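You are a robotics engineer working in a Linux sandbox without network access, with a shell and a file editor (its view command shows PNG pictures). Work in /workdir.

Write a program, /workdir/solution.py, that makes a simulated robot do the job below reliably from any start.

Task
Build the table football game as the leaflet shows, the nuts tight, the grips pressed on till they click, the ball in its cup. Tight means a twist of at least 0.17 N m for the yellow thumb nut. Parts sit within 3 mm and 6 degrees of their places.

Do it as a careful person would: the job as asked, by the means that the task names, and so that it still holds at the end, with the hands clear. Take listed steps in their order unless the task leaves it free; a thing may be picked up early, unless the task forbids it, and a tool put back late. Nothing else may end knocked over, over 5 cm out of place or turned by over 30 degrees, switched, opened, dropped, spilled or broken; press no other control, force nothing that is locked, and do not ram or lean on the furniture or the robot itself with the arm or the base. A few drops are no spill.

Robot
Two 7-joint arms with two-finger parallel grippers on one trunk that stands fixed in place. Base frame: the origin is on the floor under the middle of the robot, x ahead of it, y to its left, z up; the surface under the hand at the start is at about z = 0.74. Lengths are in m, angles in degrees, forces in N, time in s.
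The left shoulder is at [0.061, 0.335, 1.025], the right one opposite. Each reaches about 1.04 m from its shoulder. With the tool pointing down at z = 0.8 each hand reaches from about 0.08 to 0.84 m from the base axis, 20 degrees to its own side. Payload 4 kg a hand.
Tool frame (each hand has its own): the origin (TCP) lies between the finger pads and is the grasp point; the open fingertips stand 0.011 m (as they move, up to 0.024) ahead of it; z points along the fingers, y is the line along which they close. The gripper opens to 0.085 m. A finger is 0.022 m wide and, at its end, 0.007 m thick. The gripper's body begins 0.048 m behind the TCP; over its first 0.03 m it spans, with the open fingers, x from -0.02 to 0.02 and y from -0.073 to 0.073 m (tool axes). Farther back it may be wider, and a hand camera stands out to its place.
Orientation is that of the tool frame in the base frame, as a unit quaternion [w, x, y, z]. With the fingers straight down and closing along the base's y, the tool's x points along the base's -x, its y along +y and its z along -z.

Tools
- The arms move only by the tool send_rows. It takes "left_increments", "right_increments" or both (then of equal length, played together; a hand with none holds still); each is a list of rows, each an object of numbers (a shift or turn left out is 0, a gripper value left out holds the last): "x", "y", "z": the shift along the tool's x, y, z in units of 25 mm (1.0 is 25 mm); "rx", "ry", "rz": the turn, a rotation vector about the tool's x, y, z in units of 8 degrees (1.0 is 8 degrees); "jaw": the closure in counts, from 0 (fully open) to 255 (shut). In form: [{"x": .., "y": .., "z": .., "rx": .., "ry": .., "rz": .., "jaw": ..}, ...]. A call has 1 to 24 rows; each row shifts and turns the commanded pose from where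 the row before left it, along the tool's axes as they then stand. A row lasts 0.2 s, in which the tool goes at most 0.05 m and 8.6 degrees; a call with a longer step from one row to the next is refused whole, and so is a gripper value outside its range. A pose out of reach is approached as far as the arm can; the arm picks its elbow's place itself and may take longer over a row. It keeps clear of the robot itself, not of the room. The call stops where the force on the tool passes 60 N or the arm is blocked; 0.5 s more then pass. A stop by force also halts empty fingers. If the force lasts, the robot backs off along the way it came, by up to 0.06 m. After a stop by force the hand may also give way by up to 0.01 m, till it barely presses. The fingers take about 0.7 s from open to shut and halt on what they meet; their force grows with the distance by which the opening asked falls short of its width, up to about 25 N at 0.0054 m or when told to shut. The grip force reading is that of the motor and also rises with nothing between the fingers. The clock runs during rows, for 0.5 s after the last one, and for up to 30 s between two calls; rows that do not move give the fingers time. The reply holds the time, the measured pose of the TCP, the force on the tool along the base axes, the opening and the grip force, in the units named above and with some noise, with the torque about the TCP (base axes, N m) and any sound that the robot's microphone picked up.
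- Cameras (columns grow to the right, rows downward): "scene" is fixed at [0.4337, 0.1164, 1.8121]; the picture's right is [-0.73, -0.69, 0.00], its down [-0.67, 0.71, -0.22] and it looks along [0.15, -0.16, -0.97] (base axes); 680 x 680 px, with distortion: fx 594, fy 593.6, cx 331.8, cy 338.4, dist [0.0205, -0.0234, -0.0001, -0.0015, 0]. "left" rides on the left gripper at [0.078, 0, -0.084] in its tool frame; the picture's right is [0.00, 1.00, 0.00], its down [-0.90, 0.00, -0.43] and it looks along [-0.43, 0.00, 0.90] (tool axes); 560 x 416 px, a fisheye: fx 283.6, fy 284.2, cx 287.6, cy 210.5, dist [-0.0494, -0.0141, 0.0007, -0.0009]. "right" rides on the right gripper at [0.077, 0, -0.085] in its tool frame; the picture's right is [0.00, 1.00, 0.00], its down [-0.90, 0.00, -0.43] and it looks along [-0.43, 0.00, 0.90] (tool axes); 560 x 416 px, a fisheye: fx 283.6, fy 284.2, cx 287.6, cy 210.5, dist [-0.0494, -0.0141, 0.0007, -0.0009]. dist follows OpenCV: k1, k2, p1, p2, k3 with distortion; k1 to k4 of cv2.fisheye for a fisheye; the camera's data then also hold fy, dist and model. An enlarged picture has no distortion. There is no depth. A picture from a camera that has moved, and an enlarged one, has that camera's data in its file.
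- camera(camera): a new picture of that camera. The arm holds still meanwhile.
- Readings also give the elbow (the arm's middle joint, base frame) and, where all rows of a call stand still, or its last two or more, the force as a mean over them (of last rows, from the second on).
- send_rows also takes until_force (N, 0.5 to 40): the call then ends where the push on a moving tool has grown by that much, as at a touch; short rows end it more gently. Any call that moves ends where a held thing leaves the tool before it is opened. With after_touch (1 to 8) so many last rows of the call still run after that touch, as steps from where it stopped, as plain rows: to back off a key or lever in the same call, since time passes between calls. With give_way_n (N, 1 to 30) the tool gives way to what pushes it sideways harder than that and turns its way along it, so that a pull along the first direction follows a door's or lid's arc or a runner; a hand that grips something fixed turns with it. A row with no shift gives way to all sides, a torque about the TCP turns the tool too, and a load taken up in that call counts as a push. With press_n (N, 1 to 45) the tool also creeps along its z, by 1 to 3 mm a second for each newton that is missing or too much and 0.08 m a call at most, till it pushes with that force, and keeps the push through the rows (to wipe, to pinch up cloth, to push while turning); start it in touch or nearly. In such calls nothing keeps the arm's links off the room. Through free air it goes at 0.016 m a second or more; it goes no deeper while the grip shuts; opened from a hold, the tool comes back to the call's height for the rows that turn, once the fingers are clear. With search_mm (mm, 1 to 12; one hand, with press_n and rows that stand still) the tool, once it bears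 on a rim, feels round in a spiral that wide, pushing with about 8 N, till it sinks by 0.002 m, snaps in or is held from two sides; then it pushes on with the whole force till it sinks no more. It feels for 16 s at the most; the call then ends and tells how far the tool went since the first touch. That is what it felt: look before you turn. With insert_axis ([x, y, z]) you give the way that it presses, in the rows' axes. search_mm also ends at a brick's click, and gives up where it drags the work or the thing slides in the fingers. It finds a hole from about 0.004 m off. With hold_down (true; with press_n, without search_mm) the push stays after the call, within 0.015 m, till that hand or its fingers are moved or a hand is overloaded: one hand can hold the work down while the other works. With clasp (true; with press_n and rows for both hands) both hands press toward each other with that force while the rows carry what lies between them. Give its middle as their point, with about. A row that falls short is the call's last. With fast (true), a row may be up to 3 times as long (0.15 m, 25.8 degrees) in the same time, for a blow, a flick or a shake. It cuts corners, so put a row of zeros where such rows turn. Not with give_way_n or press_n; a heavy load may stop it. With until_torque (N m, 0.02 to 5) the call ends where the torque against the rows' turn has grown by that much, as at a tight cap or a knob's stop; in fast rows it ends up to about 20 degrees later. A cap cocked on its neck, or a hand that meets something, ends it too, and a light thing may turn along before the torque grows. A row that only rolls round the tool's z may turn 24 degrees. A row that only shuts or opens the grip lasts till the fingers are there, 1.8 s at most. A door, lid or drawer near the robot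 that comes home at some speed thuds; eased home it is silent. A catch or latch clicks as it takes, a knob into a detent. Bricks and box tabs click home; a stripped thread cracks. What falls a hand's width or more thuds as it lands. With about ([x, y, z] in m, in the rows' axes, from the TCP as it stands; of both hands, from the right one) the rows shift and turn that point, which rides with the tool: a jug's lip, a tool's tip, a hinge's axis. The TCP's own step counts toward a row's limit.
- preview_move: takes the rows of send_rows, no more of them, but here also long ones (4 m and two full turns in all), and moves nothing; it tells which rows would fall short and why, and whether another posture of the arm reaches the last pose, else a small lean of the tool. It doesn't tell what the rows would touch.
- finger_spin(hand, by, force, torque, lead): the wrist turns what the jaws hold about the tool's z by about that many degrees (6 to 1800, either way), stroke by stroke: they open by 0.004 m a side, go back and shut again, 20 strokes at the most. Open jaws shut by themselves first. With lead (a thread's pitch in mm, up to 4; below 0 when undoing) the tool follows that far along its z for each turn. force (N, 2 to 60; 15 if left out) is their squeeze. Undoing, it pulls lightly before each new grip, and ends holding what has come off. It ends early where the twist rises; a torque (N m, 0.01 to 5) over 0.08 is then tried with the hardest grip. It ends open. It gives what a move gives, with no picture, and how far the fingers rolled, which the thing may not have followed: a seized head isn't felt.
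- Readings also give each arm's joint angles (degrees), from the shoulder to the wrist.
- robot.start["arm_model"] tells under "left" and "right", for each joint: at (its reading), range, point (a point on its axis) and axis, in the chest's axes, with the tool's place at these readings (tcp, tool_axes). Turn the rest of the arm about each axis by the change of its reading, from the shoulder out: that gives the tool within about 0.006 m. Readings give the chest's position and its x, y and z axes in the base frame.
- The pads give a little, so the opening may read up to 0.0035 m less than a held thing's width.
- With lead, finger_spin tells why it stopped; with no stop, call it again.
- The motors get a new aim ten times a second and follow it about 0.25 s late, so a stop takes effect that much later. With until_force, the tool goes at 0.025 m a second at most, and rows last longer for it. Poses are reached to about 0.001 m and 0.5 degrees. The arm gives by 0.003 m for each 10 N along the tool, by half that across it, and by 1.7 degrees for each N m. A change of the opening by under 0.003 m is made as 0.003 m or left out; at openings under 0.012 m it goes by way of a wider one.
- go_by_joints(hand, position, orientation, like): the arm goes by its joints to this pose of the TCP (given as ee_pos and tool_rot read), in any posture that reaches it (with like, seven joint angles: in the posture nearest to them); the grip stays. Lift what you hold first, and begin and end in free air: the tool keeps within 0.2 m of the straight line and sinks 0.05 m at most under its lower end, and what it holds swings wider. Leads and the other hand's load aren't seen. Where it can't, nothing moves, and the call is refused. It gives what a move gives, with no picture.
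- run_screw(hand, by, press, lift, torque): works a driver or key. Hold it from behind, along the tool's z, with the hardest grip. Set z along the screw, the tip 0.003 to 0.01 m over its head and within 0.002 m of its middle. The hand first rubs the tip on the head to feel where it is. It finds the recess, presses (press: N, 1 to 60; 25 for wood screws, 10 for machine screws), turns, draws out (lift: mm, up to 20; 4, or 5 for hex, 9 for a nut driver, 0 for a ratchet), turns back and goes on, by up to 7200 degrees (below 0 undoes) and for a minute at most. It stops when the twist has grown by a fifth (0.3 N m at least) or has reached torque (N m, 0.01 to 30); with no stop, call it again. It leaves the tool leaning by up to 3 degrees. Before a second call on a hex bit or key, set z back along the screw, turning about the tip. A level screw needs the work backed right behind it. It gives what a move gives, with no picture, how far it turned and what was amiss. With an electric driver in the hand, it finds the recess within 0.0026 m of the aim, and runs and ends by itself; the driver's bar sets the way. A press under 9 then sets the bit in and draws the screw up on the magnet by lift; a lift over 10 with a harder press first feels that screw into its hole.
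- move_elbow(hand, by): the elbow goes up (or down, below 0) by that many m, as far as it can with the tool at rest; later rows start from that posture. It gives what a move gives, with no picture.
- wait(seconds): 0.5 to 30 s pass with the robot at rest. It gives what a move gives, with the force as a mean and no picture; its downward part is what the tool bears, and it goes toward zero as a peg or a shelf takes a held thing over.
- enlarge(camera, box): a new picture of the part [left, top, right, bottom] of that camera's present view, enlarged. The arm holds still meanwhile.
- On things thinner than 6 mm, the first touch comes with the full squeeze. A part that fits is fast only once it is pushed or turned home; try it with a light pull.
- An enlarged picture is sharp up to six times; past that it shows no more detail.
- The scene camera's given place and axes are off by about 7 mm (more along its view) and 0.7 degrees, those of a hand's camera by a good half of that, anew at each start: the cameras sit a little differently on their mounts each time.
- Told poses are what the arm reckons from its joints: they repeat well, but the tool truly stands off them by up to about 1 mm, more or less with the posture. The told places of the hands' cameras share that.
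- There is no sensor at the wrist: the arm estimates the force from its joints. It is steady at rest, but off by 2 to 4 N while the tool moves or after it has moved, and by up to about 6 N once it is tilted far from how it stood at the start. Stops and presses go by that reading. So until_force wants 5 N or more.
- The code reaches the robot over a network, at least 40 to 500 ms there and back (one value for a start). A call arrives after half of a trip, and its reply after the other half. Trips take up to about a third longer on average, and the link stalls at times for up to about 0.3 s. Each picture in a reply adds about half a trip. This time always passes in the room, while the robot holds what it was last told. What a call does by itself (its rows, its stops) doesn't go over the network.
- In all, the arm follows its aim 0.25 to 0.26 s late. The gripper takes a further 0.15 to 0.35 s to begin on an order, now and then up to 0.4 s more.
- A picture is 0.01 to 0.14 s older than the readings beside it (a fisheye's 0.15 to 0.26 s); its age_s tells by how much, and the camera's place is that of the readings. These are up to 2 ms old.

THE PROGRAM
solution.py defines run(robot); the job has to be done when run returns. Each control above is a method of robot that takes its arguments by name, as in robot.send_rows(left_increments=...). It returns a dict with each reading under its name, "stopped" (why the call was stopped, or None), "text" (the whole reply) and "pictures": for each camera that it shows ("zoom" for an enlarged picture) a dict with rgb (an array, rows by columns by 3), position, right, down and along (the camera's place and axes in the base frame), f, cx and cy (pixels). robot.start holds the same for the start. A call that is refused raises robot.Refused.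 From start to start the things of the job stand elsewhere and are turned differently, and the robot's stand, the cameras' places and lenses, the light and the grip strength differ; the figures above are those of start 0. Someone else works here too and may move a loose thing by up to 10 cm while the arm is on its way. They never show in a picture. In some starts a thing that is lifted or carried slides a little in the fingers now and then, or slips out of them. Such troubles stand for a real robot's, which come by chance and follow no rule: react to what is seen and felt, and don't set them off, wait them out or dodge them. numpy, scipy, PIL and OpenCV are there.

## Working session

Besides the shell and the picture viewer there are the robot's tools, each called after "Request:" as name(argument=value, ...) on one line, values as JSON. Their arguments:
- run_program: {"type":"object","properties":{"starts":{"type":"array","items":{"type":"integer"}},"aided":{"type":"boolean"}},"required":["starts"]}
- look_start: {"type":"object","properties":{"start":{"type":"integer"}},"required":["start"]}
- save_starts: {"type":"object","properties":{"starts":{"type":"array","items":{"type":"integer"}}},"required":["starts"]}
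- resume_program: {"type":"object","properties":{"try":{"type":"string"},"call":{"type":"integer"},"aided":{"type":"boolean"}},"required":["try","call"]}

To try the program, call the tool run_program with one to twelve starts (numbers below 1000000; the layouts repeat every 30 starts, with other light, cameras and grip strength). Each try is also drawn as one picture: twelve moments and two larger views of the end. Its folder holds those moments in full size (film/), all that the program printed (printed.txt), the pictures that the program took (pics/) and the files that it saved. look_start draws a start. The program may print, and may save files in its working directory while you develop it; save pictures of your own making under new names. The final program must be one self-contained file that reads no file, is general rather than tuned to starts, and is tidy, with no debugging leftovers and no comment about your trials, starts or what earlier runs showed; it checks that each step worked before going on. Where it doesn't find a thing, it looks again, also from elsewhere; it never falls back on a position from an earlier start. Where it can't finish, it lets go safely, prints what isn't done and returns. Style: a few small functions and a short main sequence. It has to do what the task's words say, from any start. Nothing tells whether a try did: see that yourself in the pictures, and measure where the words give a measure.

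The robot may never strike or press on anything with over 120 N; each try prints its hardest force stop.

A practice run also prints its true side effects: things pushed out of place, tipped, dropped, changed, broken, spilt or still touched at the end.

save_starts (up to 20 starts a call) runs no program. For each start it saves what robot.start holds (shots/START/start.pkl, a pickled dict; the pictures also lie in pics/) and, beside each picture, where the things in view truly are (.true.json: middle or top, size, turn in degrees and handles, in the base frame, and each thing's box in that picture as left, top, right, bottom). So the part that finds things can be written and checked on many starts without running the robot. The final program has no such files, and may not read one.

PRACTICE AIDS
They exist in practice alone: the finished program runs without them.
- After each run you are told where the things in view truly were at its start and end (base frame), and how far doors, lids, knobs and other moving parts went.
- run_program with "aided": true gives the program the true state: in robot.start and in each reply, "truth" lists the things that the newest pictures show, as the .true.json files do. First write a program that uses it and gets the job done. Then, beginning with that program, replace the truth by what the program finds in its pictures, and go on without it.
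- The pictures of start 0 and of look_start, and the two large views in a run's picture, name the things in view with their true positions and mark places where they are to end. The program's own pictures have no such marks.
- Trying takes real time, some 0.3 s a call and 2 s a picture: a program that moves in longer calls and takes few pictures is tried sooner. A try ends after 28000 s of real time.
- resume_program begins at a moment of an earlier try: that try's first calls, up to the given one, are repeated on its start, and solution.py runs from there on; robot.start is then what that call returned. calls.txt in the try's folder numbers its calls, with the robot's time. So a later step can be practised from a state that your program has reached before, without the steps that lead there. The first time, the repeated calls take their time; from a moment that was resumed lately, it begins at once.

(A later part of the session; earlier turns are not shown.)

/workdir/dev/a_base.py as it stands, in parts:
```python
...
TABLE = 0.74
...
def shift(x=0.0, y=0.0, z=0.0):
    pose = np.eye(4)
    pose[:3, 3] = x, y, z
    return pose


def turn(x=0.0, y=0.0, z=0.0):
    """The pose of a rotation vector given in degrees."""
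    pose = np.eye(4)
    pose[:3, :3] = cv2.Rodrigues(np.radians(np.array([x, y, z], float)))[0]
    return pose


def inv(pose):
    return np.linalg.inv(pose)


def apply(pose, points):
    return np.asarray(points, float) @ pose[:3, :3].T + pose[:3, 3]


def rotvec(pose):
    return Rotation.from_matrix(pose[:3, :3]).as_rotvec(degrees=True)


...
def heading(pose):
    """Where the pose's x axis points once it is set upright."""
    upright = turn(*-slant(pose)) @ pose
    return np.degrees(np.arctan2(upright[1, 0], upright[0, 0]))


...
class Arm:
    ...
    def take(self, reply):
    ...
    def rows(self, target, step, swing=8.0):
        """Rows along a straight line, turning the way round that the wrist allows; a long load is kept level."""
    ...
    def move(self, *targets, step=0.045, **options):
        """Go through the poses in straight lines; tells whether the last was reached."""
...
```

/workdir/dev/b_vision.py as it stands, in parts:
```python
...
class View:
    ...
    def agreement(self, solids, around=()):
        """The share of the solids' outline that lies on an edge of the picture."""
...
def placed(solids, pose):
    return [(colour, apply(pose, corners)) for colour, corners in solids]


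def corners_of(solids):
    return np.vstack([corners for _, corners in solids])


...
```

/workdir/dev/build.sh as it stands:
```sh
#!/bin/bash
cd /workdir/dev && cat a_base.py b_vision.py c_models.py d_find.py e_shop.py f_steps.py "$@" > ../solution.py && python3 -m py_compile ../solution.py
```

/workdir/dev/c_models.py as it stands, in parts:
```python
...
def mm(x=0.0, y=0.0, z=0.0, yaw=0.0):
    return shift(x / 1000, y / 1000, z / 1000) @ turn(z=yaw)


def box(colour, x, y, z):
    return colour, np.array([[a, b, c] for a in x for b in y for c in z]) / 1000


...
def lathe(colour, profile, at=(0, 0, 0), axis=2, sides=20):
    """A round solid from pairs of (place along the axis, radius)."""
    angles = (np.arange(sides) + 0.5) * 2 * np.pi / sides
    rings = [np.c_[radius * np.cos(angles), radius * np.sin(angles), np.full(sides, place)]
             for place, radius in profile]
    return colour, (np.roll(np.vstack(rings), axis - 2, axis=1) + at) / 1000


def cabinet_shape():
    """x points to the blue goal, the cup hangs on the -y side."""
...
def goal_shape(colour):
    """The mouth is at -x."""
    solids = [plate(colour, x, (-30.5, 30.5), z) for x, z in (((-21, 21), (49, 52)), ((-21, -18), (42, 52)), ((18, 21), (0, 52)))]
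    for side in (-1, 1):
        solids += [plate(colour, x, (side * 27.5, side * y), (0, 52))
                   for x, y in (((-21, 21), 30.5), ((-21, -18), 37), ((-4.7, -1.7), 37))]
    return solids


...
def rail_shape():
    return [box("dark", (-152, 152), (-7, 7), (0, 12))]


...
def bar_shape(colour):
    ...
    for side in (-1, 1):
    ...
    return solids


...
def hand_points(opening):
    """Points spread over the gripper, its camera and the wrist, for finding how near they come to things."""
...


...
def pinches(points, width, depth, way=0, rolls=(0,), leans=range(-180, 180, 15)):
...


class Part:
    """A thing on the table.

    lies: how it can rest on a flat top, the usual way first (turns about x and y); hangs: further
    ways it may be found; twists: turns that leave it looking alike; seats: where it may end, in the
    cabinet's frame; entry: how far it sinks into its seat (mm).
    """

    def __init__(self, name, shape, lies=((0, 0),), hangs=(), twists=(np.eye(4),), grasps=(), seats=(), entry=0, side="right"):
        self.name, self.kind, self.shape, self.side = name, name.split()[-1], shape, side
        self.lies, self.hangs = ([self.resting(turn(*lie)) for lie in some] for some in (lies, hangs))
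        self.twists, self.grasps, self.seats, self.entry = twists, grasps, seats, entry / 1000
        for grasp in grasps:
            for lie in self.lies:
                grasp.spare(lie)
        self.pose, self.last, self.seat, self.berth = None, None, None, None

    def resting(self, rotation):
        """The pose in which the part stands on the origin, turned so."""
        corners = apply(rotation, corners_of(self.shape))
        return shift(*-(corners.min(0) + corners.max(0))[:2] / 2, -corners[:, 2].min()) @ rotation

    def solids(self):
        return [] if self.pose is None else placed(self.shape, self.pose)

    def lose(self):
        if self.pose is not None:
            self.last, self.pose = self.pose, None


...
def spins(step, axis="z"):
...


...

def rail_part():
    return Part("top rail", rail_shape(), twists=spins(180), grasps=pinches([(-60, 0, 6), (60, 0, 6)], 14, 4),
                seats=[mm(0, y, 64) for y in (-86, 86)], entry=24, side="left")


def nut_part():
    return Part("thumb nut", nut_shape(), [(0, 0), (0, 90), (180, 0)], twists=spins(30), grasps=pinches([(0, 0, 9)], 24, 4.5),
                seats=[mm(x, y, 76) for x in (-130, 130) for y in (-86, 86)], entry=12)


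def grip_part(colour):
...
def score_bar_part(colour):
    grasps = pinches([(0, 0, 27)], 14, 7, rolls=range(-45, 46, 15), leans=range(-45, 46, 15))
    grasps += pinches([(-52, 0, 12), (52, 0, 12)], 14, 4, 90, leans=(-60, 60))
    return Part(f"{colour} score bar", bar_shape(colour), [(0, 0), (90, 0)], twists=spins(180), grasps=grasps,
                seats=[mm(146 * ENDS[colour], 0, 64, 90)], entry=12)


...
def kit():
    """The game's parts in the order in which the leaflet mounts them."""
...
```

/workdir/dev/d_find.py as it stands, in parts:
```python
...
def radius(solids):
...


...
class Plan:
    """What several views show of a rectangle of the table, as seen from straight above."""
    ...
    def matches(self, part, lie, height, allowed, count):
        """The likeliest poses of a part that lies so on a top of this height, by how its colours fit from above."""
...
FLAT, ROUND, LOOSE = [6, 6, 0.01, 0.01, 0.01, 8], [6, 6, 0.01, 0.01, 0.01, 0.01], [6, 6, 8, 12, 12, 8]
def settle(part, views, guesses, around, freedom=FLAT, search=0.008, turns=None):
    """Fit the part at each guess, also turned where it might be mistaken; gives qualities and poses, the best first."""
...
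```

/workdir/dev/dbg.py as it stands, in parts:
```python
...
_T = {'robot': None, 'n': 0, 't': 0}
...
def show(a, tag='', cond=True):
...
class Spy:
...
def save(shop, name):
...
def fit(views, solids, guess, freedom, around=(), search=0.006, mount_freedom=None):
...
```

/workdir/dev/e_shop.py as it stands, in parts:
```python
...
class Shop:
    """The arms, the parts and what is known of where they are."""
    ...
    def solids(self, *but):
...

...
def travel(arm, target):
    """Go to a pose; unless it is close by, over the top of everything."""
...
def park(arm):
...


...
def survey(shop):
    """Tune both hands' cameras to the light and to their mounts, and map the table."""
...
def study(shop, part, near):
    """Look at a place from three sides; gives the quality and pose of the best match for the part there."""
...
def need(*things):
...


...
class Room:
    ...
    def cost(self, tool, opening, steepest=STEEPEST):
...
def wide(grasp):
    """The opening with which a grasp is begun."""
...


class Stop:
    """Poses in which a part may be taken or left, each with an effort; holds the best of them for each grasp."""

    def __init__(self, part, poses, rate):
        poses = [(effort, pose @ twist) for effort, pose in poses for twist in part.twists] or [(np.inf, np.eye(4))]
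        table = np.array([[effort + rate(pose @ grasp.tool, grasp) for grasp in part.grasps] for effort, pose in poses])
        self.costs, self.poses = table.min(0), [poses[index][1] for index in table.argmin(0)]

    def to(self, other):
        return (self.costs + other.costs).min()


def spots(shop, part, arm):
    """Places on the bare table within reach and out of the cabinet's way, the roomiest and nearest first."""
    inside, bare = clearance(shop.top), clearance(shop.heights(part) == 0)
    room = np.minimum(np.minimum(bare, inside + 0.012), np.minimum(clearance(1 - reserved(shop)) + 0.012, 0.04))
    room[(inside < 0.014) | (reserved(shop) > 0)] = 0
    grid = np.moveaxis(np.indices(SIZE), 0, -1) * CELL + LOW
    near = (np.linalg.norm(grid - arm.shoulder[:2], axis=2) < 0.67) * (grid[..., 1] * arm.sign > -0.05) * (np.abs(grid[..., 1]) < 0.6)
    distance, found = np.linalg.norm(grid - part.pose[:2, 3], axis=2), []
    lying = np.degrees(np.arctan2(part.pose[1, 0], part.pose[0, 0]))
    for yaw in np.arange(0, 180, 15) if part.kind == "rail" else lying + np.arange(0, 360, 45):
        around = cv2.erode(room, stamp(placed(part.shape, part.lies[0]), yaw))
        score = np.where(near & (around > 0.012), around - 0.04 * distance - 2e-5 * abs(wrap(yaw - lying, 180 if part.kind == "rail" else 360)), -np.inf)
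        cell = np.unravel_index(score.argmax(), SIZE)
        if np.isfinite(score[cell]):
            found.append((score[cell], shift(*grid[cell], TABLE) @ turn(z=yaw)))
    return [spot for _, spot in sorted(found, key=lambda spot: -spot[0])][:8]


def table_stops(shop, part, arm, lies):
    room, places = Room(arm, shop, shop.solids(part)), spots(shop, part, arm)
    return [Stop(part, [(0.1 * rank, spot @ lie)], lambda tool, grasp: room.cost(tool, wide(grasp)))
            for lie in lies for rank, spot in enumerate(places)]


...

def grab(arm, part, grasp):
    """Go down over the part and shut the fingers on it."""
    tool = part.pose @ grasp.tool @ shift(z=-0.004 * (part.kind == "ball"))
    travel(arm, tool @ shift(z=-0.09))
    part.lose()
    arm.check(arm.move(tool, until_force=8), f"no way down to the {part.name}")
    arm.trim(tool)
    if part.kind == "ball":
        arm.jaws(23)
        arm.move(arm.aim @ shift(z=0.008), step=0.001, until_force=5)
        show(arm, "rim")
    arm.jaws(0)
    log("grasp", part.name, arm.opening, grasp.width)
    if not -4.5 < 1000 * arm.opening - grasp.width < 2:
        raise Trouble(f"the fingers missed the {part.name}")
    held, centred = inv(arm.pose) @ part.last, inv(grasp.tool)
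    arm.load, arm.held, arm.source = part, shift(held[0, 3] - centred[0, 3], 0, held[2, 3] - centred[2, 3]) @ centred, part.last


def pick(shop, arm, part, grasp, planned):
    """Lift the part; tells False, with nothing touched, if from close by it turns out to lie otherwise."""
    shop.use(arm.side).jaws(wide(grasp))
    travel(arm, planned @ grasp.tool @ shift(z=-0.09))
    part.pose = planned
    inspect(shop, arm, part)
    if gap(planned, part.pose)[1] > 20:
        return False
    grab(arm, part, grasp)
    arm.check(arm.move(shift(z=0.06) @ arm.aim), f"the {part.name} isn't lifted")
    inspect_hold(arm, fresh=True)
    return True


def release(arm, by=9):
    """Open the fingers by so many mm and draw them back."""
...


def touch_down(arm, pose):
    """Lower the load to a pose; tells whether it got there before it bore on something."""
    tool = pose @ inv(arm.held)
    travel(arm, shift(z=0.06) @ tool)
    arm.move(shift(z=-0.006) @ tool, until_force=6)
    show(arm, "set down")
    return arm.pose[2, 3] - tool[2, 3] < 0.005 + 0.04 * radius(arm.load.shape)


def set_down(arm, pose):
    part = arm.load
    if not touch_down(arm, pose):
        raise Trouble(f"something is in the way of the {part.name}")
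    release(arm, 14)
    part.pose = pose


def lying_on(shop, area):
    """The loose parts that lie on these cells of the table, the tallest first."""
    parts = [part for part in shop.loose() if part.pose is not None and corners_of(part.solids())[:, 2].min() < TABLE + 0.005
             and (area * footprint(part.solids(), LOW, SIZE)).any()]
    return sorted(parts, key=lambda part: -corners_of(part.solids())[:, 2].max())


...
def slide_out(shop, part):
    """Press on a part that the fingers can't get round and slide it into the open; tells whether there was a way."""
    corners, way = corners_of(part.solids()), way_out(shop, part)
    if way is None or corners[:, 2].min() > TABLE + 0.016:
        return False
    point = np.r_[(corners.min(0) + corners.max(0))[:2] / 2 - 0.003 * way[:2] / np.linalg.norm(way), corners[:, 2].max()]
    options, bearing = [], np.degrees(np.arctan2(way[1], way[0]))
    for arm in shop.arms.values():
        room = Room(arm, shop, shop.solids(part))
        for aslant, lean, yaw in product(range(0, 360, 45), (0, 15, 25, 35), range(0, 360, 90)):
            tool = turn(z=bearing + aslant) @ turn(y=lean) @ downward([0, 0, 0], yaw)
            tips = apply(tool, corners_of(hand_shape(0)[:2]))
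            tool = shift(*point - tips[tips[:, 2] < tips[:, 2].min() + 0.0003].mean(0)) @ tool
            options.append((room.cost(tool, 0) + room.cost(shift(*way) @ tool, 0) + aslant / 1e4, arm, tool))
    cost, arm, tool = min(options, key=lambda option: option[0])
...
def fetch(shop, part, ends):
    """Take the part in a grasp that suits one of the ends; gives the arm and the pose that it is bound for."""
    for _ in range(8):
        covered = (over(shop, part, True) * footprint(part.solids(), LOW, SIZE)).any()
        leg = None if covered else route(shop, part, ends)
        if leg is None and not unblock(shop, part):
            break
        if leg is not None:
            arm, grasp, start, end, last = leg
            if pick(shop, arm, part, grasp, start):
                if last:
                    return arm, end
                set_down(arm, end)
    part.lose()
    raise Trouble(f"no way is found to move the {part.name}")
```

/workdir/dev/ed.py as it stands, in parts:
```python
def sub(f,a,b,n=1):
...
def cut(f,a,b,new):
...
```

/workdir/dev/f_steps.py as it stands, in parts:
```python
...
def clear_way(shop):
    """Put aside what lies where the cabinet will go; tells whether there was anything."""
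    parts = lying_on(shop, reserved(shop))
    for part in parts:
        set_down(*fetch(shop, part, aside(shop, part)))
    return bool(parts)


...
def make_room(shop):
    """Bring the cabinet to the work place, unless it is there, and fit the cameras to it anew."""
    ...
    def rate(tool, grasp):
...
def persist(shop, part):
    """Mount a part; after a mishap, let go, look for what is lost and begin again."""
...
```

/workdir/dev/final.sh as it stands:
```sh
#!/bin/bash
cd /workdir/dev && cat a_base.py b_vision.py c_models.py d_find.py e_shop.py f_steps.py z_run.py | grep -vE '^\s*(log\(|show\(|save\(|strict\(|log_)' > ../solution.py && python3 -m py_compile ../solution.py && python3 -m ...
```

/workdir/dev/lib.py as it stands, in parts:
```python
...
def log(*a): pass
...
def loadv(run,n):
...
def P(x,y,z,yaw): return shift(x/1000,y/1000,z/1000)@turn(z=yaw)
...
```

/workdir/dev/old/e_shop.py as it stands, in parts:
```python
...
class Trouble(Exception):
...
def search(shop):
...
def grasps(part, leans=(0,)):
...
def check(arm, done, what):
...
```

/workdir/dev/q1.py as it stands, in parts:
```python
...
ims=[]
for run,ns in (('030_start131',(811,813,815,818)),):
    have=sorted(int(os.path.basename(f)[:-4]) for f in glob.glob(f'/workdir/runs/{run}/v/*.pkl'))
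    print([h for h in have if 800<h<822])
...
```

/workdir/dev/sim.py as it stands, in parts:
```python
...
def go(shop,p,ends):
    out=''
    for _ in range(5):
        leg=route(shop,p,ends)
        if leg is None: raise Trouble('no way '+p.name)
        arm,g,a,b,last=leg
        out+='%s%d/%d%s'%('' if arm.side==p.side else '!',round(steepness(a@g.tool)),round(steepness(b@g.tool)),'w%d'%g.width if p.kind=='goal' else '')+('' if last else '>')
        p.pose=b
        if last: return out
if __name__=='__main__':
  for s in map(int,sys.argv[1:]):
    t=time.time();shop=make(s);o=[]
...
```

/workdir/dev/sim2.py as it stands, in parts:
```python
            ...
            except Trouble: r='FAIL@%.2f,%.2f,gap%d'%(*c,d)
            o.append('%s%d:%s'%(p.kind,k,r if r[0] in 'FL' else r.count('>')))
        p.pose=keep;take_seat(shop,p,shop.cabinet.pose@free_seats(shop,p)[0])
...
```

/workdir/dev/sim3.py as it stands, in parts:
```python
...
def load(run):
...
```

View /workdir/dev/v.png

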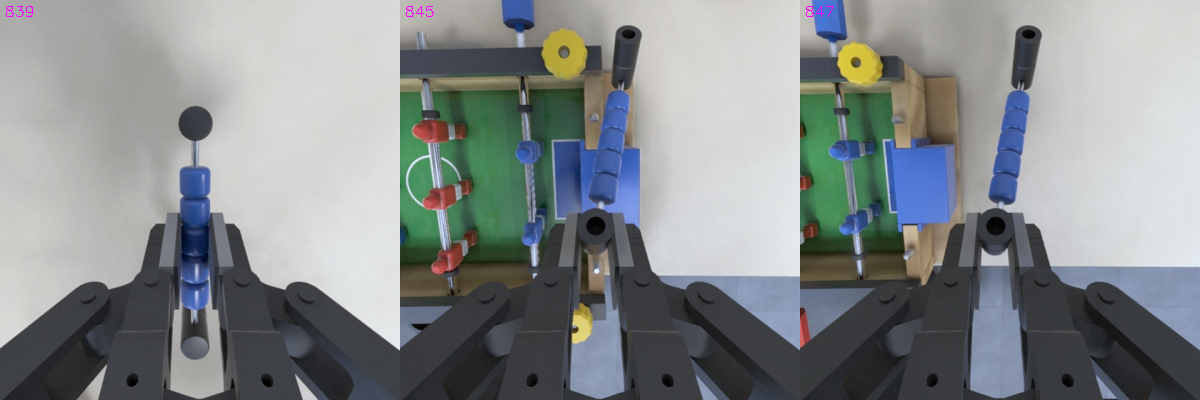

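```bash
cd /workdir/dev; cat > q2.py <<'E'
exec(open('/workdir/dev/lib.py').read())
import glob,re
def dark(colour):
    s=[x for x in bar_shape(colour) if x[0]==colour]
    return s+[lathe("dark",[(0,6.9),(35,6.9)],(side*52,0,0)) for side in(-1,1)]
R=[];H=[]
for f in sorted(glob.glob('/workdir/runs/030_start*/log.txt')):
    run=f.split('/')[-2];L=open(f).read().split('\n')
    for i,l in enumerate(L):
        m=re.match(r'#(\d+) t\d+ inspect (\w+) score bar \S+ \S+ \[(\S+) (\S+) 740.0 y(\S+)\]',l)
        if m:
            n,col=int(m[1]),m[2];pose=P(float(m[3]),float(m[4]),740,float(m[5]));v=loadv(run,n);o=[]
            for sh in (bar_shape(col),dark(col)):
                p=Part('x score bar',sh);q,ps=settle(p,[v],[pose],[],FLAT,.005)[0]
                o.append((q,(inv(pose)@ps)[:2,3]*1000,rotvec(inv(pose)@ps)[2]))
            s='%s %d insp %.2f %.2f %s %.2f'%(run[4:],n,o[0][0],o[1][0],(o[1][1]-o[0][1]).round(2),o[1][2]-o[0][2])
            print(s)
E
python3 q2.py
```

```text
start120 53 insp 0.69 0.56 [-0.11 -0.01] 0.02
start120 694 insp 0.67 0.50 [-0.09  0.01] -0.03
start120 718 insp 0.71 0.55 [-0.08 -0.01] 0.01
start121 53 insp 0.69 0.55 [0.11 0.01] 0.00
start121 65 insp 0.68 0.53 [-0.12 -0.01] -0.00
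start121 724 insp 0.71 0.54 [0.11 0.  ] -0.01
start121 746 insp 0.70 0.57 [-0.11 -0.01] 0.00
start122 53 insp 0.71 0.55 [0.1  0.01] 0.02
start122 67 insp 0.73 0.58 [-0.1  -0.01] 0.01
start122 710 insp 0.70 0.56 [ 0.1  -0.01] -0.02
start122 736 insp 0.75 0.61 [-0.11 -0.01] 0.01
start123 65 insp 0.71 0.55 [-0.11 -0.01] 0.03
start123 78 insp 0.67 0.49 [0.11 0.01] 0.03
start123 725 insp 0.69 0.53 [-0.08  0.01] -0.01
start123 750 insp 0.71 0.53 [-0.11  0.01] -0.00
start125 63 insp 0.72 0.57 [-0.1  0. ] -0.01
start125 746 insp 0.66 0.49 [0.12 0.  ] 0.01
start125 773 insp 0.70 0.55 [-0.09 -0.  ] -0.01
start127 51 insp 0.70 0.55 [0.12 0.01] 0.02
start127 64 insp 0.73 0.58 [-0.1  -0.01] 0.01
start127 752 insp 0.70 0.55 [ 0.1  -0.01] -0.03
start127 794 insp 0.74 0.58 [-0.11  0.  ] -0.02
start128 808 insp 0.69 0.51 [-0.1  0. ] -0.02
start128 832 insp 0.79 0.58 [ 0.01 -0.  ] -0.00
start129 65 insp 0.67 0.54 [-0.12 -0.02] 0.02
start129 711 insp 0.70 0.54 [-0.09 -0.02] 0.02
start129 736 insp 0.70 0.56 [-0.08 -0.01] 0.01
start131 65 insp 0.67 0.54 [-0.1  -0.01] 0.01
start131 77 insp 0.78 0.58 [ 0. -0.] -0.01
start131 753 insp 0.67 0.51 [-0.09 -0.01] 0.01
start131 777 insp 0.72 0.57 [-0.09 -0.01] -0.00
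start132 64 insp 0.74 0.59 [-0.1  -0.01] 0.02
start132 76 insp 0.70 0.55 [-0.1  -0.01] 0.01
start132 746 insp 0.69 0.56 [-0.08 -0.  ] 0.01
start132 770 insp 0.71 0.58 [-0.08 -0.01] 0.01
start134 77 insp 0.69 0.54 [-0.15 -0.01] 0.00
start134 753 insp 0.70 0.53 [ 0.08 -0.01] -0.02
start134 776 insp 0.74 0.58 [-0.07 -0.01] 0.01
start135 65 insp 0.70 0.53 [-0.08 -0.02] -0.00
start135 79 insp 0.75 0.58 [-0.09 -0.01] -0.00
start135 717 insp 0.70 0.53 [ 0.11 -0.01] -0.02
start135 741 insp 0.73 0.57 [-0.1  -0.01] 0.01
```

```bash
cd /workdir/dev; cat > q3.py <<'E'
exec(open('/workdir/dev/lib.py').read())
import glob,re
def dark(colour):
    s=[x for x in bar_shape(colour) if x[0]==colour]
    return s+[lathe("dark",[(0,6.8),(35,6.8)],(side*52,0,0)) for side in(-1,1)]
for f in sorted(glob.glob('/workdir/runs/030_start*/log.txt'))[::2]:
    run=f.split('/')[-2];L=open(f).read().split('\n')
    have=sorted(int(os.path.basename(f)[:-4]) for f in glob.glob(f'/workdir/runs/{run}/v/*.pkl'))
    for i,l in enumerate(L):
        m=re.match(r'#(\d+) t\d+ seated (\w+) score bar (\S+)',l)
        if m:
            n,col=int(m[1]),m[2];c=re.search(r'\[(\S+) (\S+) 740.0 y(\S+)\]',L[i-1]);cab=P(float(c[1]),float(c[2]),740,float(c[3]))
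            v=loadv(run,have[have.index(n)-2]);K=kit();around=placed(cabinet_shape(),cab)
            for p in K[:16]:
                for s in p.seats: around+=placed(p.shape,cab@s)
            seat=cab@score_bar_part(col).seats[0];o=[]
            for sh in (bar_shape(col),dark(col)):
                ps=fit([v],sh,seat,[3,3,.3,.5,.5,2],around,.004)[0]
                o+=['%.2f'%v.agreement(placed(sh,ps),around),((inv(seat)@ps)[:2,3]*1000).round(1)]
            print(run[4:],n,'seated',m[3],*o)
        m=re.match(r'#(\d+) t\d+ hold (\w+) score bar (\S+) (\S+)',l)
        if m and 'cabinet' in L[i-1]:
            n,col=int(m[1]),m[2];v=loadv(run,n);o=[]
            best=max(((v.agreement(placed(bar_shape(col),fit([v],placed(bar_shape(col),inv(g.tool)),v.tool,[2,.5]+[.01]*4,search=.005)[0]@inv(g.tool))),k) for k,g in enumerate(score_bar_part(col).grasps) if abs(g.tool[1,2])<.01 and abs(g.tool[0,2])<.3))
            g=score_bar_part(col).grasps[best[1]]
            for sh in (bar_shape(col),dark(col)):
                s=placed(sh,inv(g.tool));ps=fit([v],s,v.tool,[2,.5]+[.01]*4,search=.005)[0]
                o+=['%.2f'%v.agreement(placed(s,ps)),((inv(v.tool)@ps)[:2,3]*1000).round(2)]
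            print(run[4:],n,'hold',m[4],*o)
E
python3 q3.py
```

```text
start120 706 hold 0.6825 0.66 [-0.19 -0.75] 0.56 [-0.34 -0.88]
start120 715 seated 0.8919 0.88 [-0.2 -0.9] 0.53 [-0.3 -0.6]
start120 731 hold 0.545 0.55 [ 0.07 -0.89] 0.47 [-0.14 -0.97]
start120 742 seated 0.7775 0.76 [-0.6 -0.2] 0.50 [-0.7 -0.2]
start122 722 hold 0.719 0.72 [0.22 0.91] 0.55 [-0.01  0.9 ]
start122 733 seated 0.9458 0.95 [ 0.  -0.3] 0.63 [-0.2 -0.2]
start122 748 hold 0.678 0.68 [-0.17  0.77] 0.54 [-0.35  0.82]
start122 757 seated 0.8215 0.82 [-0.3 -0.3] 0.55 [-0.5 -0.5]
start125 759 hold 0.6718 0.68 [ 0.11 -0.13] 0.53 [-0.11 -0.13]
start125 770 seated 0.8787 0.88 [ 0.3 -0.8] 0.49 [ 0.1 -0.7]
start125 784 hold 0.5892 0.59 [-0.18 -0.18] 0.47 [-0.39 -0.18]
start125 793 seated 0.7589 0.75 [-0.2 -0.6] 0.54 [-0.4 -0.7]
start128 818 hold 0.6421 0.66 [ 0.88 -0.07] 0.50 [ 0.7  -0.14]
start128 829 seated 0.9004 0.88 [ 0.3 -1. ] 0.53 [ 0.2 -0.9]
start128 845 hold 0.1107 0.20 [0.38 0.5 ] 0.10 [0.33 0.52]
start131 765 hold 0.6672 0.67 [ 0.3  -0.37] 0.55 [ 0.12 -0.49]
start131 774 seated 0.8475 0.86 [ 0.  -0.5] 0.58 [-0.1 -0.3]
start134 764 hold 0.7168 0.72 [-0.74  0.6 ] 0.52 [-0.92  0.54]
start134 773 seated 0.8587 0.86 [-0.3  0.1] 0.52 [-0.6  0.2]
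start134 786 hold 0.6069 0.62 [-1.46  0.41] 0.48 [-1.56  0.36]
start134 795 seated 0.7913 0.79 [0.7 0.5] 0.49 [0.6 0.4]
```

```bash
cd /workdir/dev; cat > q4.py <<'E'
exec(open('/workdir/dev/lib.py').read())
import glob,re
def var(colour,k):
    s=[x for x in bar_shape(colour) if x[0]==colour]
    if k==0: return bar_shape(colour)
    if k==1: return s+[lathe("dark",[(0,6.8),(35,6.8)],(side*52,0,0)) for side in(-1,1)]
for run,n,c in (('030_start128',883,(.86,-.34)),('030_start128',959,(.875,-.33)),('030_start128',989,(.875,-.33)),('030_start131',815,(.52,-.31)),('030_start131',893,(.52,-.31))):
    have=sorted(int(os.path.basename(f)[:-4]) for f in glob.glob(f'/workdir/runs/{run}/v/*.pkl'))
    V=[loadv(run,h) for h in have[have.index(n)-2:have.index(n)+1]]
    for k in (0,1):
        p=Part('blue score bar',var('blue',k),[(0,0),(90,0),(180,0)]);plan=Plan(V,np.array(c)-.1,np.array(c)+.1)
        G=[g for lie in p.lies for g in plan.matches(p,lie,TABLE,1,2)]
        r=settle(p,V,G,[])
        print(run,n,k,[(round(float(q),2),(ps[:3,3]*1000).round().tolist(),round(heading(ps))) for q,ps in r[:3] if ps is not None])
# upright bars: is upside down told from upright?
for run in ('030_start120','030_start131','030_start134'):
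    d=pickle.load(open(f'/workdir/runs/{run}/state_survey.pkl','rb'))
    have=sorted(int(os.path.basename(f)[:-4]) for f in glob.glob(f'/workdir/runs/{run}/v/*.pkl'))
    V=[loadv(run,h) for h in have if h<=d['n']]
    for col,i in (('red',18),('blue',19)):
        pose=d['parts'][i][0];o=[]
        for k in (0,1):
            p=Part('blue score bar',var(col,k),[(0,0),(90,0),(180,0)])
            o+=[round(float(settle(p,V,[pose@l],[])[0][0]),2) for l in (p.lies[0],p.lies[2])]
        print(run,col,o)
E
python3 q4.py
```

```text
030_start128 883 0 [(0.83, [862.0, -339.0, 775.0], -34), (0.66, [877.0, -317.0, 747.0], -34), (0.64, [846.0, -362.0, 747.0], 146)]
030_start128 883 1 [(0.62, [862.0, -339.0, 775.0], -34), (0.28, [862.0, -339.0, 740.0], -34), (0.25, [877.0, -317.0, 747.0], -34)]
030_start128 959 0 [(0.81, [876.0, -332.0, 775.0], 148), (0.64, [862.0, -355.0, 747.0], 148), (0.18, [875.0, -333.0, 740.0], 148)]
030_start128 959 1 [(0.62, [876.0, -332.0, 775.0], 148), (0.24, [890.0, -309.0, 747.0], -32), (0.19, [876.0, -332.0, 740.0], 148)]
030_start128 989 0 [(0.81, [881.0, -328.0, 775.0], 148), (0.61, [867.0, -351.0, 747.0], 148), (0.22, [872.0, -290.0, 747.0], -32)]
030_start128 989 1 [(0.6, [881.0, -328.0, 775.0], 148), (0.26, [896.0, -305.0, 747.0], -32), (0.21, [881.0, -328.0, 740.0], -32)]
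030_start131 815 0 [(0.78, [519.0, -310.0, 775.0], -88), (0.72, [492.0, -310.0, 747.0], 92), (0.14, [517.0, -314.0, 740.0], -89)]
030_start131 815 1 [(0.61, [492.0, -311.0, 747.0], 92), (0.36, [519.0, -310.0, 775.0], -88), (0.11, [517.0, -311.0, 740.0], -90)]
030_start131 893 0 [(0.77, [520.0, -301.0, 775.0], 92), (0.74, [493.0, -303.0, 747.0], 92), (0.1, [520.0, -299.0, 740.0], 93)]
030_start131 893 1 [(0.64, [493.0, -302.0, 747.0], 92), (0.38, [520.0, -301.0, 775.0], -88), (0.12, [521.0, -300.0, 740.0], -87)]
030_start120 red [0.25, 0.33, 0.21, 0.12]
030_start120 blue [0.24, 0.18, 0.2, 0.11]
030_start131 red [0.13, 0.06, 0.13, 0.05]
030_start131 blue [0.13, 0.11, 0.11, 0.06]
030_start134 red [0.35, 0.06, 0.27, 0.09]
030_start134 blue [0.21, 0.06, 0.18, 0.11]
```

```bash
cd /workdir/runs; grep -hE "locate \w+ score bar" 030_start*/log.txt | awk '{print $7}' | cut -d, -f1 | tr -d '(' | tr '\n' ' '; echo; grep -hE "review \w+ score bar" 030_start*/log.txt | awk '{print $7}' | tr '\n' ' '
```

```text
0.52 0.5857 0.611 0.6802 0.611 0.6866 0.5737 0.6756 0.5861 0.7449 0.5854 0.7081 0.6495 0.7419 0.6567 0.6458 0.6353 0.6171 0.6016 0.5981 0.6127 0.6103 0.6005 0.5927 0.6029 0.6549 0.6046 0.6085 0.6133 0.5985 0.5987 0.5953 0.6083 0.5968 0.5779 0.6307 0.6212 0.6325 0.7122 0.7034 0.7385 0.6886 0.5255 0.6449 0.6161 0.6805 0.5139 0.663 
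0.502 0.6126 0.5437 0.6428 0.66 0.6736 0.6546 0.6105 0.6579 0.738 0.5642 0.748 0.6065 0.7709 0.5981 0.7454 0.6163 0.7625 0.6618 0.7413 0.6585 0.7283 0.6127 0.7399 0.6386 0.7431 0.64 0.737 False False False False 0.6474 0.6455 0.6363 0.6136 0.6241 0.5873 False False False False 0.6884 0.6892 0.6341 0.6752 0.6494 0.6411 0.5443 0.7385 
```

```bash
cd /workdir/dev; grep -h "grasp top rail" ../runs/0{29,30}_start*/log.txt | awk '{print $6}' | sort | uniq -c | tr '\n' ' '; echo; cat > q5.py <<'E'
from ed import *
sub('c_models.py','''    for side in (-1, 1):
        solids += [lathe("hidden", [(0, 6.8), (34, 6.8)], (side * 52, 0, 0)), lathe("dark", [(34, 7), (35, 7)], (side * 52, 0, 0))]
    return solids
''','''    return solids + [lathe("dark", [(0, 6.9), (35, 6.9)], (x, 0, 0)) for x in (-52, 52)]
''')
sub('c_models.py','''    grasps = pinches([(0, 0, 27)], 14, 7, rolls=range(-45, 46, 15), leans=range(-45, 46, 15))
    grasps += pinches([(-52, 0, 12), (52, 0, 12)], 14, 4, 90, leans=(-60, 60))
    return Part(f"{colour} score bar", bar_shape(colour), [(0, 0), (90, 0)], twists=spins(180), grasps=grasps,
''','''    grasps = pinches([(0, 0, 27)], 14, 7, rolls=(0, -15, 15, -30, 30, -45, 45, -90, 90, 180), leans=range(-45, 46, 15))
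    grasps += pinches([(-52, 0, 4), (52, 0, 4)], 14, 1.7, 90, leans=(-60, 60))
    grasps += pinches([(-52, 0, 7), (52, 0, 7)], 14, 1.7, 90, leans=(-135, -120, 120, 135, 180))
    return Part(f"{colour} score bar", bar_shape(colour), [(0, 0), (90, 0), (180, 0)], twists=spins(180), grasps=grasps,
''')
sub('c_models.py','''    return [box("dark", (-152, 152), (-7, 7), (0, 12))]''','''    return [box("dark", (-152, 152), (-7, 7), (-6, 6))]''')
cut('c_models.py','def rail_part():','def nut_part','''def rail_part():
    holds = [(-60, 0, 0), (60, 0, 0)]
    part = Part("top rail", rail_shape(), [(0, 0), (90, 0)], twists=[a @ b for a in spins(180, "x") for b in spins(180)],
                grasps=pinches(holds, 14, 4, leans=range(-60, 61, 15)) + pinches(holds, 12, 4, rolls=(90,), leans=(-15, 0, 15)),
                seats=[mm(0, y, 70) for y in (-86, 86)], entry=24, side="left")
    part.drop = mm(z=21) @ turn(x=-30)
    return part


''')
sub('c_models.py','''        self.pose, self.last, self.seat, self.berth = None, None, None, None
''','''        self.pose, self.last, self.seat, self.berth, self.drop = None, None, None, None, mm(z=7)
''')
sub('c_models.py','''cabinet's frame; entry: how far it sinks into its seat (mm).
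''','''cabinet's frame; entry: how far it sinks into its seat (mm); berth: its place in the rack; drop:
    from where it falls into a lie that the fingers can't lay it in.
''')
cut('e_shop.py','class Stop:','def spots','''class Stop:
    """Poses in which a part may be left, each with an effort, and the best of them for each grasp; it is taken from the first."""

    def __init__(self, part, poses, rate):
        poses = [(effort, pose @ twist) for effort, pose in poses for twist in part.twists] or [(np.inf, np.eye(4))]
        table = np.array([[effort + rate(pose @ grasp.tool, grasp) for grasp in part.grasps] for effort, pose in poses])
        self.costs, self.poses = table.min(0), [poses[index][1] for index in table.argmin(0)]
        self.taking = table[:len(part.twists)].min(0)

    def to(self, other):
        return (self.taking + other.costs).min()


''')
sub('e_shop.py','''    return [Stop(part, [(0.1 * rank, spot @ lie)], lambda tool, grasp: room.cost(tool, wide(grasp)))''',
'''    return [Stop(part, [(0.1 * rank, spot @ lie), (7 + 0.1 * rank, spot @ part.drop @ lie)], lambda tool, grasp: room.cost(tool, wide(grasp)))''')
sub('e_shop.py','''    grab(arm, part, grasp)
    arm.check(''','''    grab(arm, part, grasp)
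    if part.kind == "rail" and abs(narrower := grasp.width - 1000 * arm.opening) > 1:
        release(arm)
        part.pose = mm(z=narrower / 2) @ arm.source @ turn(x=90)
        return False
    arm.check(''')
sub('e_shop.py','''"""Lift the part; tells False, with nothing touched, if from close by it turns out to lie otherwise."""''','''"""Lift the part; tells False, and leaves it, if from close by or by its width it turns out to lie otherwise."""''')
cut('e_shop.py','def touch_down','def lying_on','''def touch_down(arm, pose):
    """Lower the load to a pose, keeping the hand off the table; tells whether it got there before it bore on something."""
    tool = pose @ inv(arm.held)
    spare = apply(tool, hand_points(round(1000 * arm.opening) + 14))[:, 2].min() - TABLE
    travel(arm, shift(z=0.06) @ tool)
    arm.move(shift(z=-min(0.006, spare - 0.0005)) @ tool, until_force=6)
    show(arm, "set down")
    return arm.pose[2, 3] - tool[2, 3] < 0.005 + 0.04 * radius(arm.load.shape)


def set_down(shop, arm, pose):
    part = arm.load
    if not touch_down(arm, pose):
        raise Trouble(f"something is in the way of the {part.name}")
    release(arm, 14)
    falls = corners_of(placed(part.shape, pose))[:, 2].min() > TABLE + 0.002
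    part.pose = study(shop, part, pose)[1] if falls else pose
    need(part)


''')
sub('e_shop.py','set_down(*fetch','set_down(shop, *fetch',0)
sub('f_steps.py','set_down(*fetch','set_down(shop, *fetch',0)
sub('e_shop.py','set_down(arm, end)','set_down(shop, arm, end)')
sub('e_shop.py','''    point = np.r_[(corners.min(0) + corners.max(0))[:2] / 2 - 0.003 * way[:2] / np.linalg.norm(way), corners[:, 2].max()]
''','''    tops = [np.r_[solid.mean(0)[:2], solid[:, 2].max()] for _, solid in part.solids()]
    point = max(tops, key=lambda top: top[2] - 0.5 * np.linalg.norm((top - corners.mean(0))[:2])) - 0.003 * way / np.linalg.norm(way)
''')
E
python3 q5.py; cat ed.py; grep -n "rail" e_shop.py f_steps.py d_find.py | cut -c1-200
```

```text
      1 0      24 0.0139      42 0.014      25 0.0141 
def sub(f,a,b,n=1):
    s=open('/workdir/dev/'+f).read(); assert s.count(a)>=1,(f,a); open('/workdir/dev/'+f,'w').write(s.replace(a,b) if n==0 else s.replace(a,b,n))
def cut(f,a,b,new):
    s=open('/workdir/dev/'+f).read(); i=s.index(a); j=s.index(b,i) if b else len(s); open('/workdir/dev/'+f,'w').write(s[:i]+new+s[j:])
e_shop.py:168:    for part in [shop.rack] + sorted(shop.loose(), key=lambda part: ["bar", "goal", "rail", "grip", "nut"].index(part.kind)):
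e_shop.py:282:    for yaw in np.arange(0, 180, 15) if part.kind == "rail" else lying + np.arange(0, 360, 45):
e_shop.py:284:        score = np.where(near & (around > 0.012), around - 0.04 * distance - 2e-5 * abs(wrap(yaw - lying, 180 if part.kind == "rail" else 360)), -np.inf)
e_shop.py:402:    if part.kind == "rail" and abs(narrower := grasp.width - 1000 * arm.opening) > 1:
```

```bash
cd /workdir/dev; python3 - <<'E'
from ed import *
sub('sim.py','''        p.pose=b
        if last''','''        p.pose=b
        if not last and corners_of(p.solids())[:,2].min()>TABLE+.002:
            out+='D';p.pose=shift(z=-.007)@b if p.kind!='rail' else shift(*b[:2,3],TABLE)@turn(z=np.degrees(np.arctan2(b[1,0],b[0,0])))@p.lies[0]
        if last''')
sub('sim2.py',"r if r[0] in 'FL' else r.count('>')))","r if r[0] in 'FL' else str(r.count('>'))+'D'*r.count('D')+'(%ds)'%(time.time()-t)*(time.time()-t>20)))")
E
nproc; (for s in 0 1 2 3 4 5 6 7; do python3 sim2.py $s > /tmp/s2_$s.txt 2>&1 & done; wait; cat /tmp/s2_?.txt)
```

```text
2
Still running in the background as job /tmp/bash_jobs.1000/390d69522255 (pid 9126).
```

```bash
cat /tmp/s2_?.txt; ls /tmp/bash_jobs.1000/390d69522255; ps aux | grep sim2 | head
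```

```text
0 goal0:0 goal1:1 goal2:1 goal3:2(66s) goal4:1 goal5:FAIL@0.94,-0.24,gap105 rod0:0 rod1:0 rail0:0 rail1:1D nut0:0 nut1:FAIL@0.65,-0.29,gap2 nut2:2(114s) grip0:0 grip1:1 grip2:1 bar0:0 bar1:1D(33s) bar2:2D(120s)
1 goal0:1 goal1:1 goal2:2(64s) goal3:2(54s) goal4:1 goal5:2(67s) rod0:0 rod1:FAIL@0.63,0.13,gap12 rail0:0 rail1:1D nut0:0 nut1:FAIL@0.56,-0.27,gap15 nut2:3D(175s) grip0:0 grip1:FAIL@0.64,-0.18,gap13 grip2:1 bar0:0 bar1:2D(70s) bar2:2D(55s)
2 goal0:0 goal1:2(68s) goal2:1 goal3:1 goal4:1 goal5:4(148s) rod0:0 rod1:0 rail0:0 rail1:2D(35s) nut0:0 nut1:FAIL@0.48,-0.48,gap4 nut2:2(127s) grip0:1 grip1:1 grip2:1 bar0:0 bar1:1D(32s) bar2:3D(136s)
3 goal0:0 goal1:1 goal2:1D goal3:2(64s) goal4:2(59s) goal5:FAIL@0.63,-0.26,gap15 rod0:0 rod1:0 rail0:0 rail1:1D nut0:FAIL@0.52,-0.31,gap2 nut1:1(34s) nut2:FAIL@0.51,-0.28,gap18 grip0:0 grip1:1 grip2:1 bar0:0 bar1:1D(32s) bar2:3D(155s)
4 goal0:0 goal1:1 goal2:2(57s) goal3:1 goal4:1 goal5:3(101s) rod0:0 rod1:0 rail0:0 rail1:1D nut0:0 nut1:1(31s) nut2:2(115s) grip0:0 grip1:1 grip2:1 bar0:0 bar1:2D(91s) bar2:2D(77s)
5 goal0:0 goal1:1 goal2:1 goal3:2(79s) goal4:1 goal5:2(69s) rod0:1 rod1:0 rail0:0 rail1:1D nut0:0 nut1:2(115s) nut2:3(185s) grip0:0 grip1:1 grip2:1 bar0:0 bar1:1D(24s) bar2:2D(66s)
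6 goal0:0 goal1:1 goal2:1 goal3:1 goal4:1 goal5:2(68s) rod0:0 rod1:FAIL@0.67,0.06,gap7 rail0:0 rail1:1D nut0:1(28s) nut1:1(27s) nut2:2(119s) grip0:0 grip1:FAIL@0.64,-0.19,gap7 grip2:1 bar0:0 bar1:FAIL@0.49,-0.41,gap5 bar2:3D(147s)
pid
stderr
stdout
waiter
agent     9175  0.0  0.0   4320  2668 ?        S    01:43   0:00 grep sim2
```

```bash
cd /workdir/dev; cat > drop.py <<'E'

# dev only: deliberate drops to practise the recovery
VICTIMS = []
_send = Arm.send
def _dropping(arm, rows, **options):
    rng = _T.get('rng')
    if arm.load is not None and arm.load in VICTIMS and not options and len(rows) > 7 and rng.random() < 0.7:
        k = int(rng.integers(3, len(rows) - 2)); VICTIMS.remove(arm.load)
        _send(arm, rows[:k])
        if arm.load.kind != 'ball':
            a = rng.uniform(0, 2 * np.pi); n = int(rng.integers(0, 7))
            if arm.load.kind in ('rail', 'rod'): a = np.pi * rng.integers(2)
            if arm.load.kind == 'rail': n = 7
            _send(arm, [{'rx': float(np.cos(a)), 'ry': float(np.sin(a))}] * n + [{}])
        log('TESTDROP', arm.load.name, arm.pose @ arm.held)
        arm.take(arm.robot.send_rows(**{arm.side + '_increments': [{'jaw': 0}]}))
        return _send(arm, [{'jaw': 255}])
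    return _send(arm, rows, **options)
Arm.send = _dropping
def seed(robot):
    _T['rng'] = np.random.default_rng(int(robot.start['pictures']['scene']['rgb'].astype(int).sum()))
    return _T['rng']
E
cat > x8.py <<'E'
MAXT=10
def run(robot):
    seed(robot);shop=Shop(Spy(robot))
    for i in (2,6,16):
        p=shop.parts[i]
        if shop.top is None: survey(shop);make_room(shop);save(shop,'room')
        VICTIMS.append(p)
        if not persist(shop,p): return
        save(shop,str(i))
    for a in shop.arms.values(): park(a)
    log('DONE')
E
./build.sh dbg.py drop.py x8.py
```

```text
(no output)
```

Request:
run_program(starts=[0,1,5])

```text
start 0: the program ran to its end; ended at 1536 s after 539 calls; force stops 0; side effects: none; picture: runs/031_start0/film.png
truly, at the start (base frame, m): football cabinet middle [0.683, -0.043, 0.784], turned -88.0 degrees; red defence rod middle [0.663, 0.234, 0.783], turned -90.0 degrees; blue attack rod middle [0.686, 0.194, 0.783], turned 90.0 degrees; red attack rod middle [0.663, 0.326, 0.783], turned -90.0 degrees; blue defence rod middle [0.686, 0.286, 0.783], turned 90.0 degrees; red goal middle [0.89, -0.215, 0.766], turned 156.0 degrees; red score bar middle [0.501, -0.505, 0.757], turned -135.0 degrees; top rail middle [0.464, -0.017, 0.746], turned 95.0 degrees; blue goal middle [0.548, -0.305, 0.766], turned 161.0 degrees; blue score bar middle [0.464, -0.246, 0.757], turned -31.0 degrees; top rail middle [0.533, -0.057, 0.746], turned -92.0 degrees; small ball middle [0.573, 0.26, 0.795], turned -90.0 degrees; red rod grip middle [0.788, -0.298, 0.749], turned -80.0 degrees; blue rod grip middle [0.712, -0.348, 0.749], turned 60.0 degrees; red rod grip middle [0.622, -0.45, 0.749], turned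 -70.0 degrees; blue rod grip middle [0.529, -0.41, 0.749], turned 81.0 degrees
truly, at the end (base frame, m): football cabinet middle [0.499, -0.06, 0.784], turned -91.0 degrees; red defence rod middle [0.504, 0.038, 0.786], turned -91.0 degrees; blue attack rod middle [0.686, 0.194, 0.783], turned 90.0 degrees; red attack rod middle [0.663, 0.326, 0.783], turned -90.0 degrees; blue defence rod middle [0.686, 0.286, 0.783], turned 90.0 degrees; red goal middle [0.89, -0.215, 0.766], turned 156.0 degrees; red score bar middle [0.501, -0.505, 0.757], turned -135.0 degrees; top rail middle [0.438, -0.056, 0.811], turned 89.0 degrees; blue goal middle [0.548, -0.305, 0.766], turned 161.0 degrees; blue score bar middle [0.598, -0.554, 0.757], turned -31.0 degrees; top rail middle [0.491, 0.33, 0.746], turned -90.0 degrees; small ball middle [0.573, 0.26, 0.795], turned -90.0 degrees; red rod grip middle [0.788, -0.298, 0.749], turned -80.0 degrees; blue rod grip middle [0.712, -0.348, 0.749], turned 60.0 degrees; red rod grip middle [0.622, -0.45, 0.749], turned -70.0 degrees; blue rod grip middle [0.529, -0.41, 0.749], turned 81.0 degrees
red defence rod: the red defence rod slipped out of the fingers
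top rail: the top rail slipped out of the fingers
top rail: no way is found to move the top rail
top rail: no way is found to move the top rail
top rail: no way is found to move the top rail
top rail: no way is found to move the top rail
top rail: no way is found to move the top rail
top rail: no way is found to move the top rail
top rail: no way is found to move the top rail

start 1: the program ran to its end; ended at 1105 s after 472 calls; force stops 0; side effects: none; picture: runs/031_start1/film.png
truly, at the start (base frame, m): football cabinet middle [0.728, 0.076, 0.784], turned -100.0 degrees; red defence rod middle [0.663, 0.334, 0.783], turned -90.0 degrees; blue attack rod middle [0.686, 0.294, 0.783], turned 90.0 degrees; red attack rod middle [0.663, 0.426, 0.783], turned -90.0 degrees; blue defence rod middle [0.686, 0.386, 0.783], turned 90.0 degrees; red goal middle [0.901, -0.2, 0.766], turned -154.0 degrees; red score bar middle [0.516, -0.206, 0.757], turned 28.0 degrees; top rail middle [0.467, 0.06, 0.746], turned -90.0 degrees; blue goal middle [0.642, -0.462, 0.766], turned -104.0 degrees; blue score bar middle [0.555, -0.065, 0.757], turned -178.0 degrees; top rail middle [0.431, 0.071, 0.746], turned -91.0 degrees; small ball middle [0.573, 0.36, 0.795], turned -90.0 degrees; red rod grip middle [0.787, -0.248, 0.749], turned -99.0 degrees; blue rod grip middle [0.684, -0.26, 0.749], turned 109.0 degrees; red rod grip middle [0.674, -0.342, 0.749], turned -81.0 degrees; blue rod grip middle [0.527, -0.332, 0.749], turned 74.0 degrees
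truly, at the end (base frame, m): football cabinet middle [0.497, -0.056, 0.784], turned -90.0 degrees; red defence rod middle [0.502, 0.041, 0.786], turned -90.0 degrees; blue attack rod middle [0.688, 0.295, 0.783], turned 90.0 degrees; red attack rod middle [0.663, 0.426, 0.783], turned -90.0 degrees; blue defence rod middle [0.686, 0.386, 0.783], turned 90.0 degrees; red goal middle [0.901, -0.2, 0.766], turned -154.0 degrees; red score bar middle [0.512, 0.089, 0.821], turned -90.0 degrees; top rail middle [0.426, -0.056, 0.81], turned -90.0 degrees; blue goal middle [0.642, -0.462, 0.766], turned -104.0 degrees; blue score bar middle [0.453, -0.352, 0.757], turned -178.0 degrees; top rail middle [0.45, 0.405, 0.746], turned -90.0 degrees; small ball middle [0.573, 0.361, 0.795], turned -42.0 degrees; red rod grip middle [0.787, -0.248, 0.749], turned -99.0 degrees; blue rod grip middle [0.684, -0.26, 0.749], turned 109.0 degrees; red rod grip middle [0.674, -0.342, 0.749], turned -81.0 degrees; blue rod grip middle [0.527, -0.332, 0.749], turned 74.0 degrees
red defence rod: the red defence rod slipped out of the fingers
top rail: the top rail slipped out of the fingers
red score bar: the red score bar slipped out of the fingers

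start 5: the program ran to its end; ended at 1335 s after 584 calls; force stops 0; side effects: none; picture: runs/031_start5/film.png
truly, at the start (base frame, m): football cabinet middle [0.71, 0.066, 0.784], turned -89.0 degrees; red defence rod middle [0.664, 0.334, 0.783], turned -90.0 degrees; blue attack rod middle [0.686, 0.294, 0.783], turned 90.0 degrees; red attack rod middle [0.664, 0.426, 0.783], turned -90.0 degrees; blue defence rod middle [0.686, 0.386, 0.783], turned 90.0 degrees; red goal middle [0.651, -0.177, 0.766], turned 123.0 degrees; red score bar middle [0.55, -0.468, 0.757], turned -74.0 degrees; top rail middle [0.479, 0.033, 0.746], turned -90.0 degrees; blue goal middle [0.84, -0.167, 0.766], turned 92.0 degrees; blue score bar middle [0.585, -0.248, 0.757], turned 86.0 degrees; top rail middle [0.561, 0.063, 0.746], turned -89.0 degrees; small ball middle [0.573, 0.36, 0.795], turned -90.0 degrees; red rod grip middle [0.796, -0.232, 0.749], turned -75.0 degrees; blue rod grip middle [0.742, -0.296, 0.749], turned 112.0 degrees; red rod grip middle [0.671, -0.31, 0.749], turned -69.0 degrees; blue rod grip middle [0.464, -0.314, 0.749], turned 62.0 degrees
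truly, at the end (base frame, m): football cabinet middle [0.498, -0.055, 0.784], turned -90.0 degrees; red defence rod middle [0.502, 0.045, 0.786], turned -90.0 degrees; blue attack rod middle [0.686, 0.294, 0.783], turned 90.0 degrees; red attack rod middle [0.664, 0.426, 0.783], turned -90.0 degrees; blue defence rod middle [0.686, 0.386, 0.783], turned 90.0 degrees; red goal middle [0.725, -0.386, 0.766], turned 123.0 degrees; red score bar middle [0.55, -0.468, 0.757], turned -74.0 degrees; top rail middle [0.69, 0.598, 0.747], turned -34.0 degrees; blue goal middle [0.84, -0.167, 0.766], turned 92.0 degrees; blue score bar middle [0.703, -0.474, 0.757], turned 86.0 degrees; top rail middle [0.491, 0.419, 0.746], turned 75.0 degrees; small ball middle [0.573, 0.36, 0.795], turned -90.0 degrees; red rod grip middle [0.796, -0.232, 0.749], turned -75.0 degrees; blue rod grip middle [0.742, -0.296, 0.749], turned 112.0 degrees; red rod grip middle [0.671, -0.31, 0.749], turned -69.0 degrees; blue rod grip middle [0.464, -0.314, 0.749], turned 62.0 degrees
red defence rod: the red defence rod slipped out of the fingers
red defence rod: the red defence rod isn't seen to sit right
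top rail: the top rail slipped out of the fingers
top rail: no way is found to move the top rail
top rail: no way is found to move the top rail
top rail: no way is found to move the top rail
top rail: no way is found to move the top rail
top rail: no way is found to move the top rail
top rail: no way is found to move the top rail
top rail: no way is found to move the top rail
```

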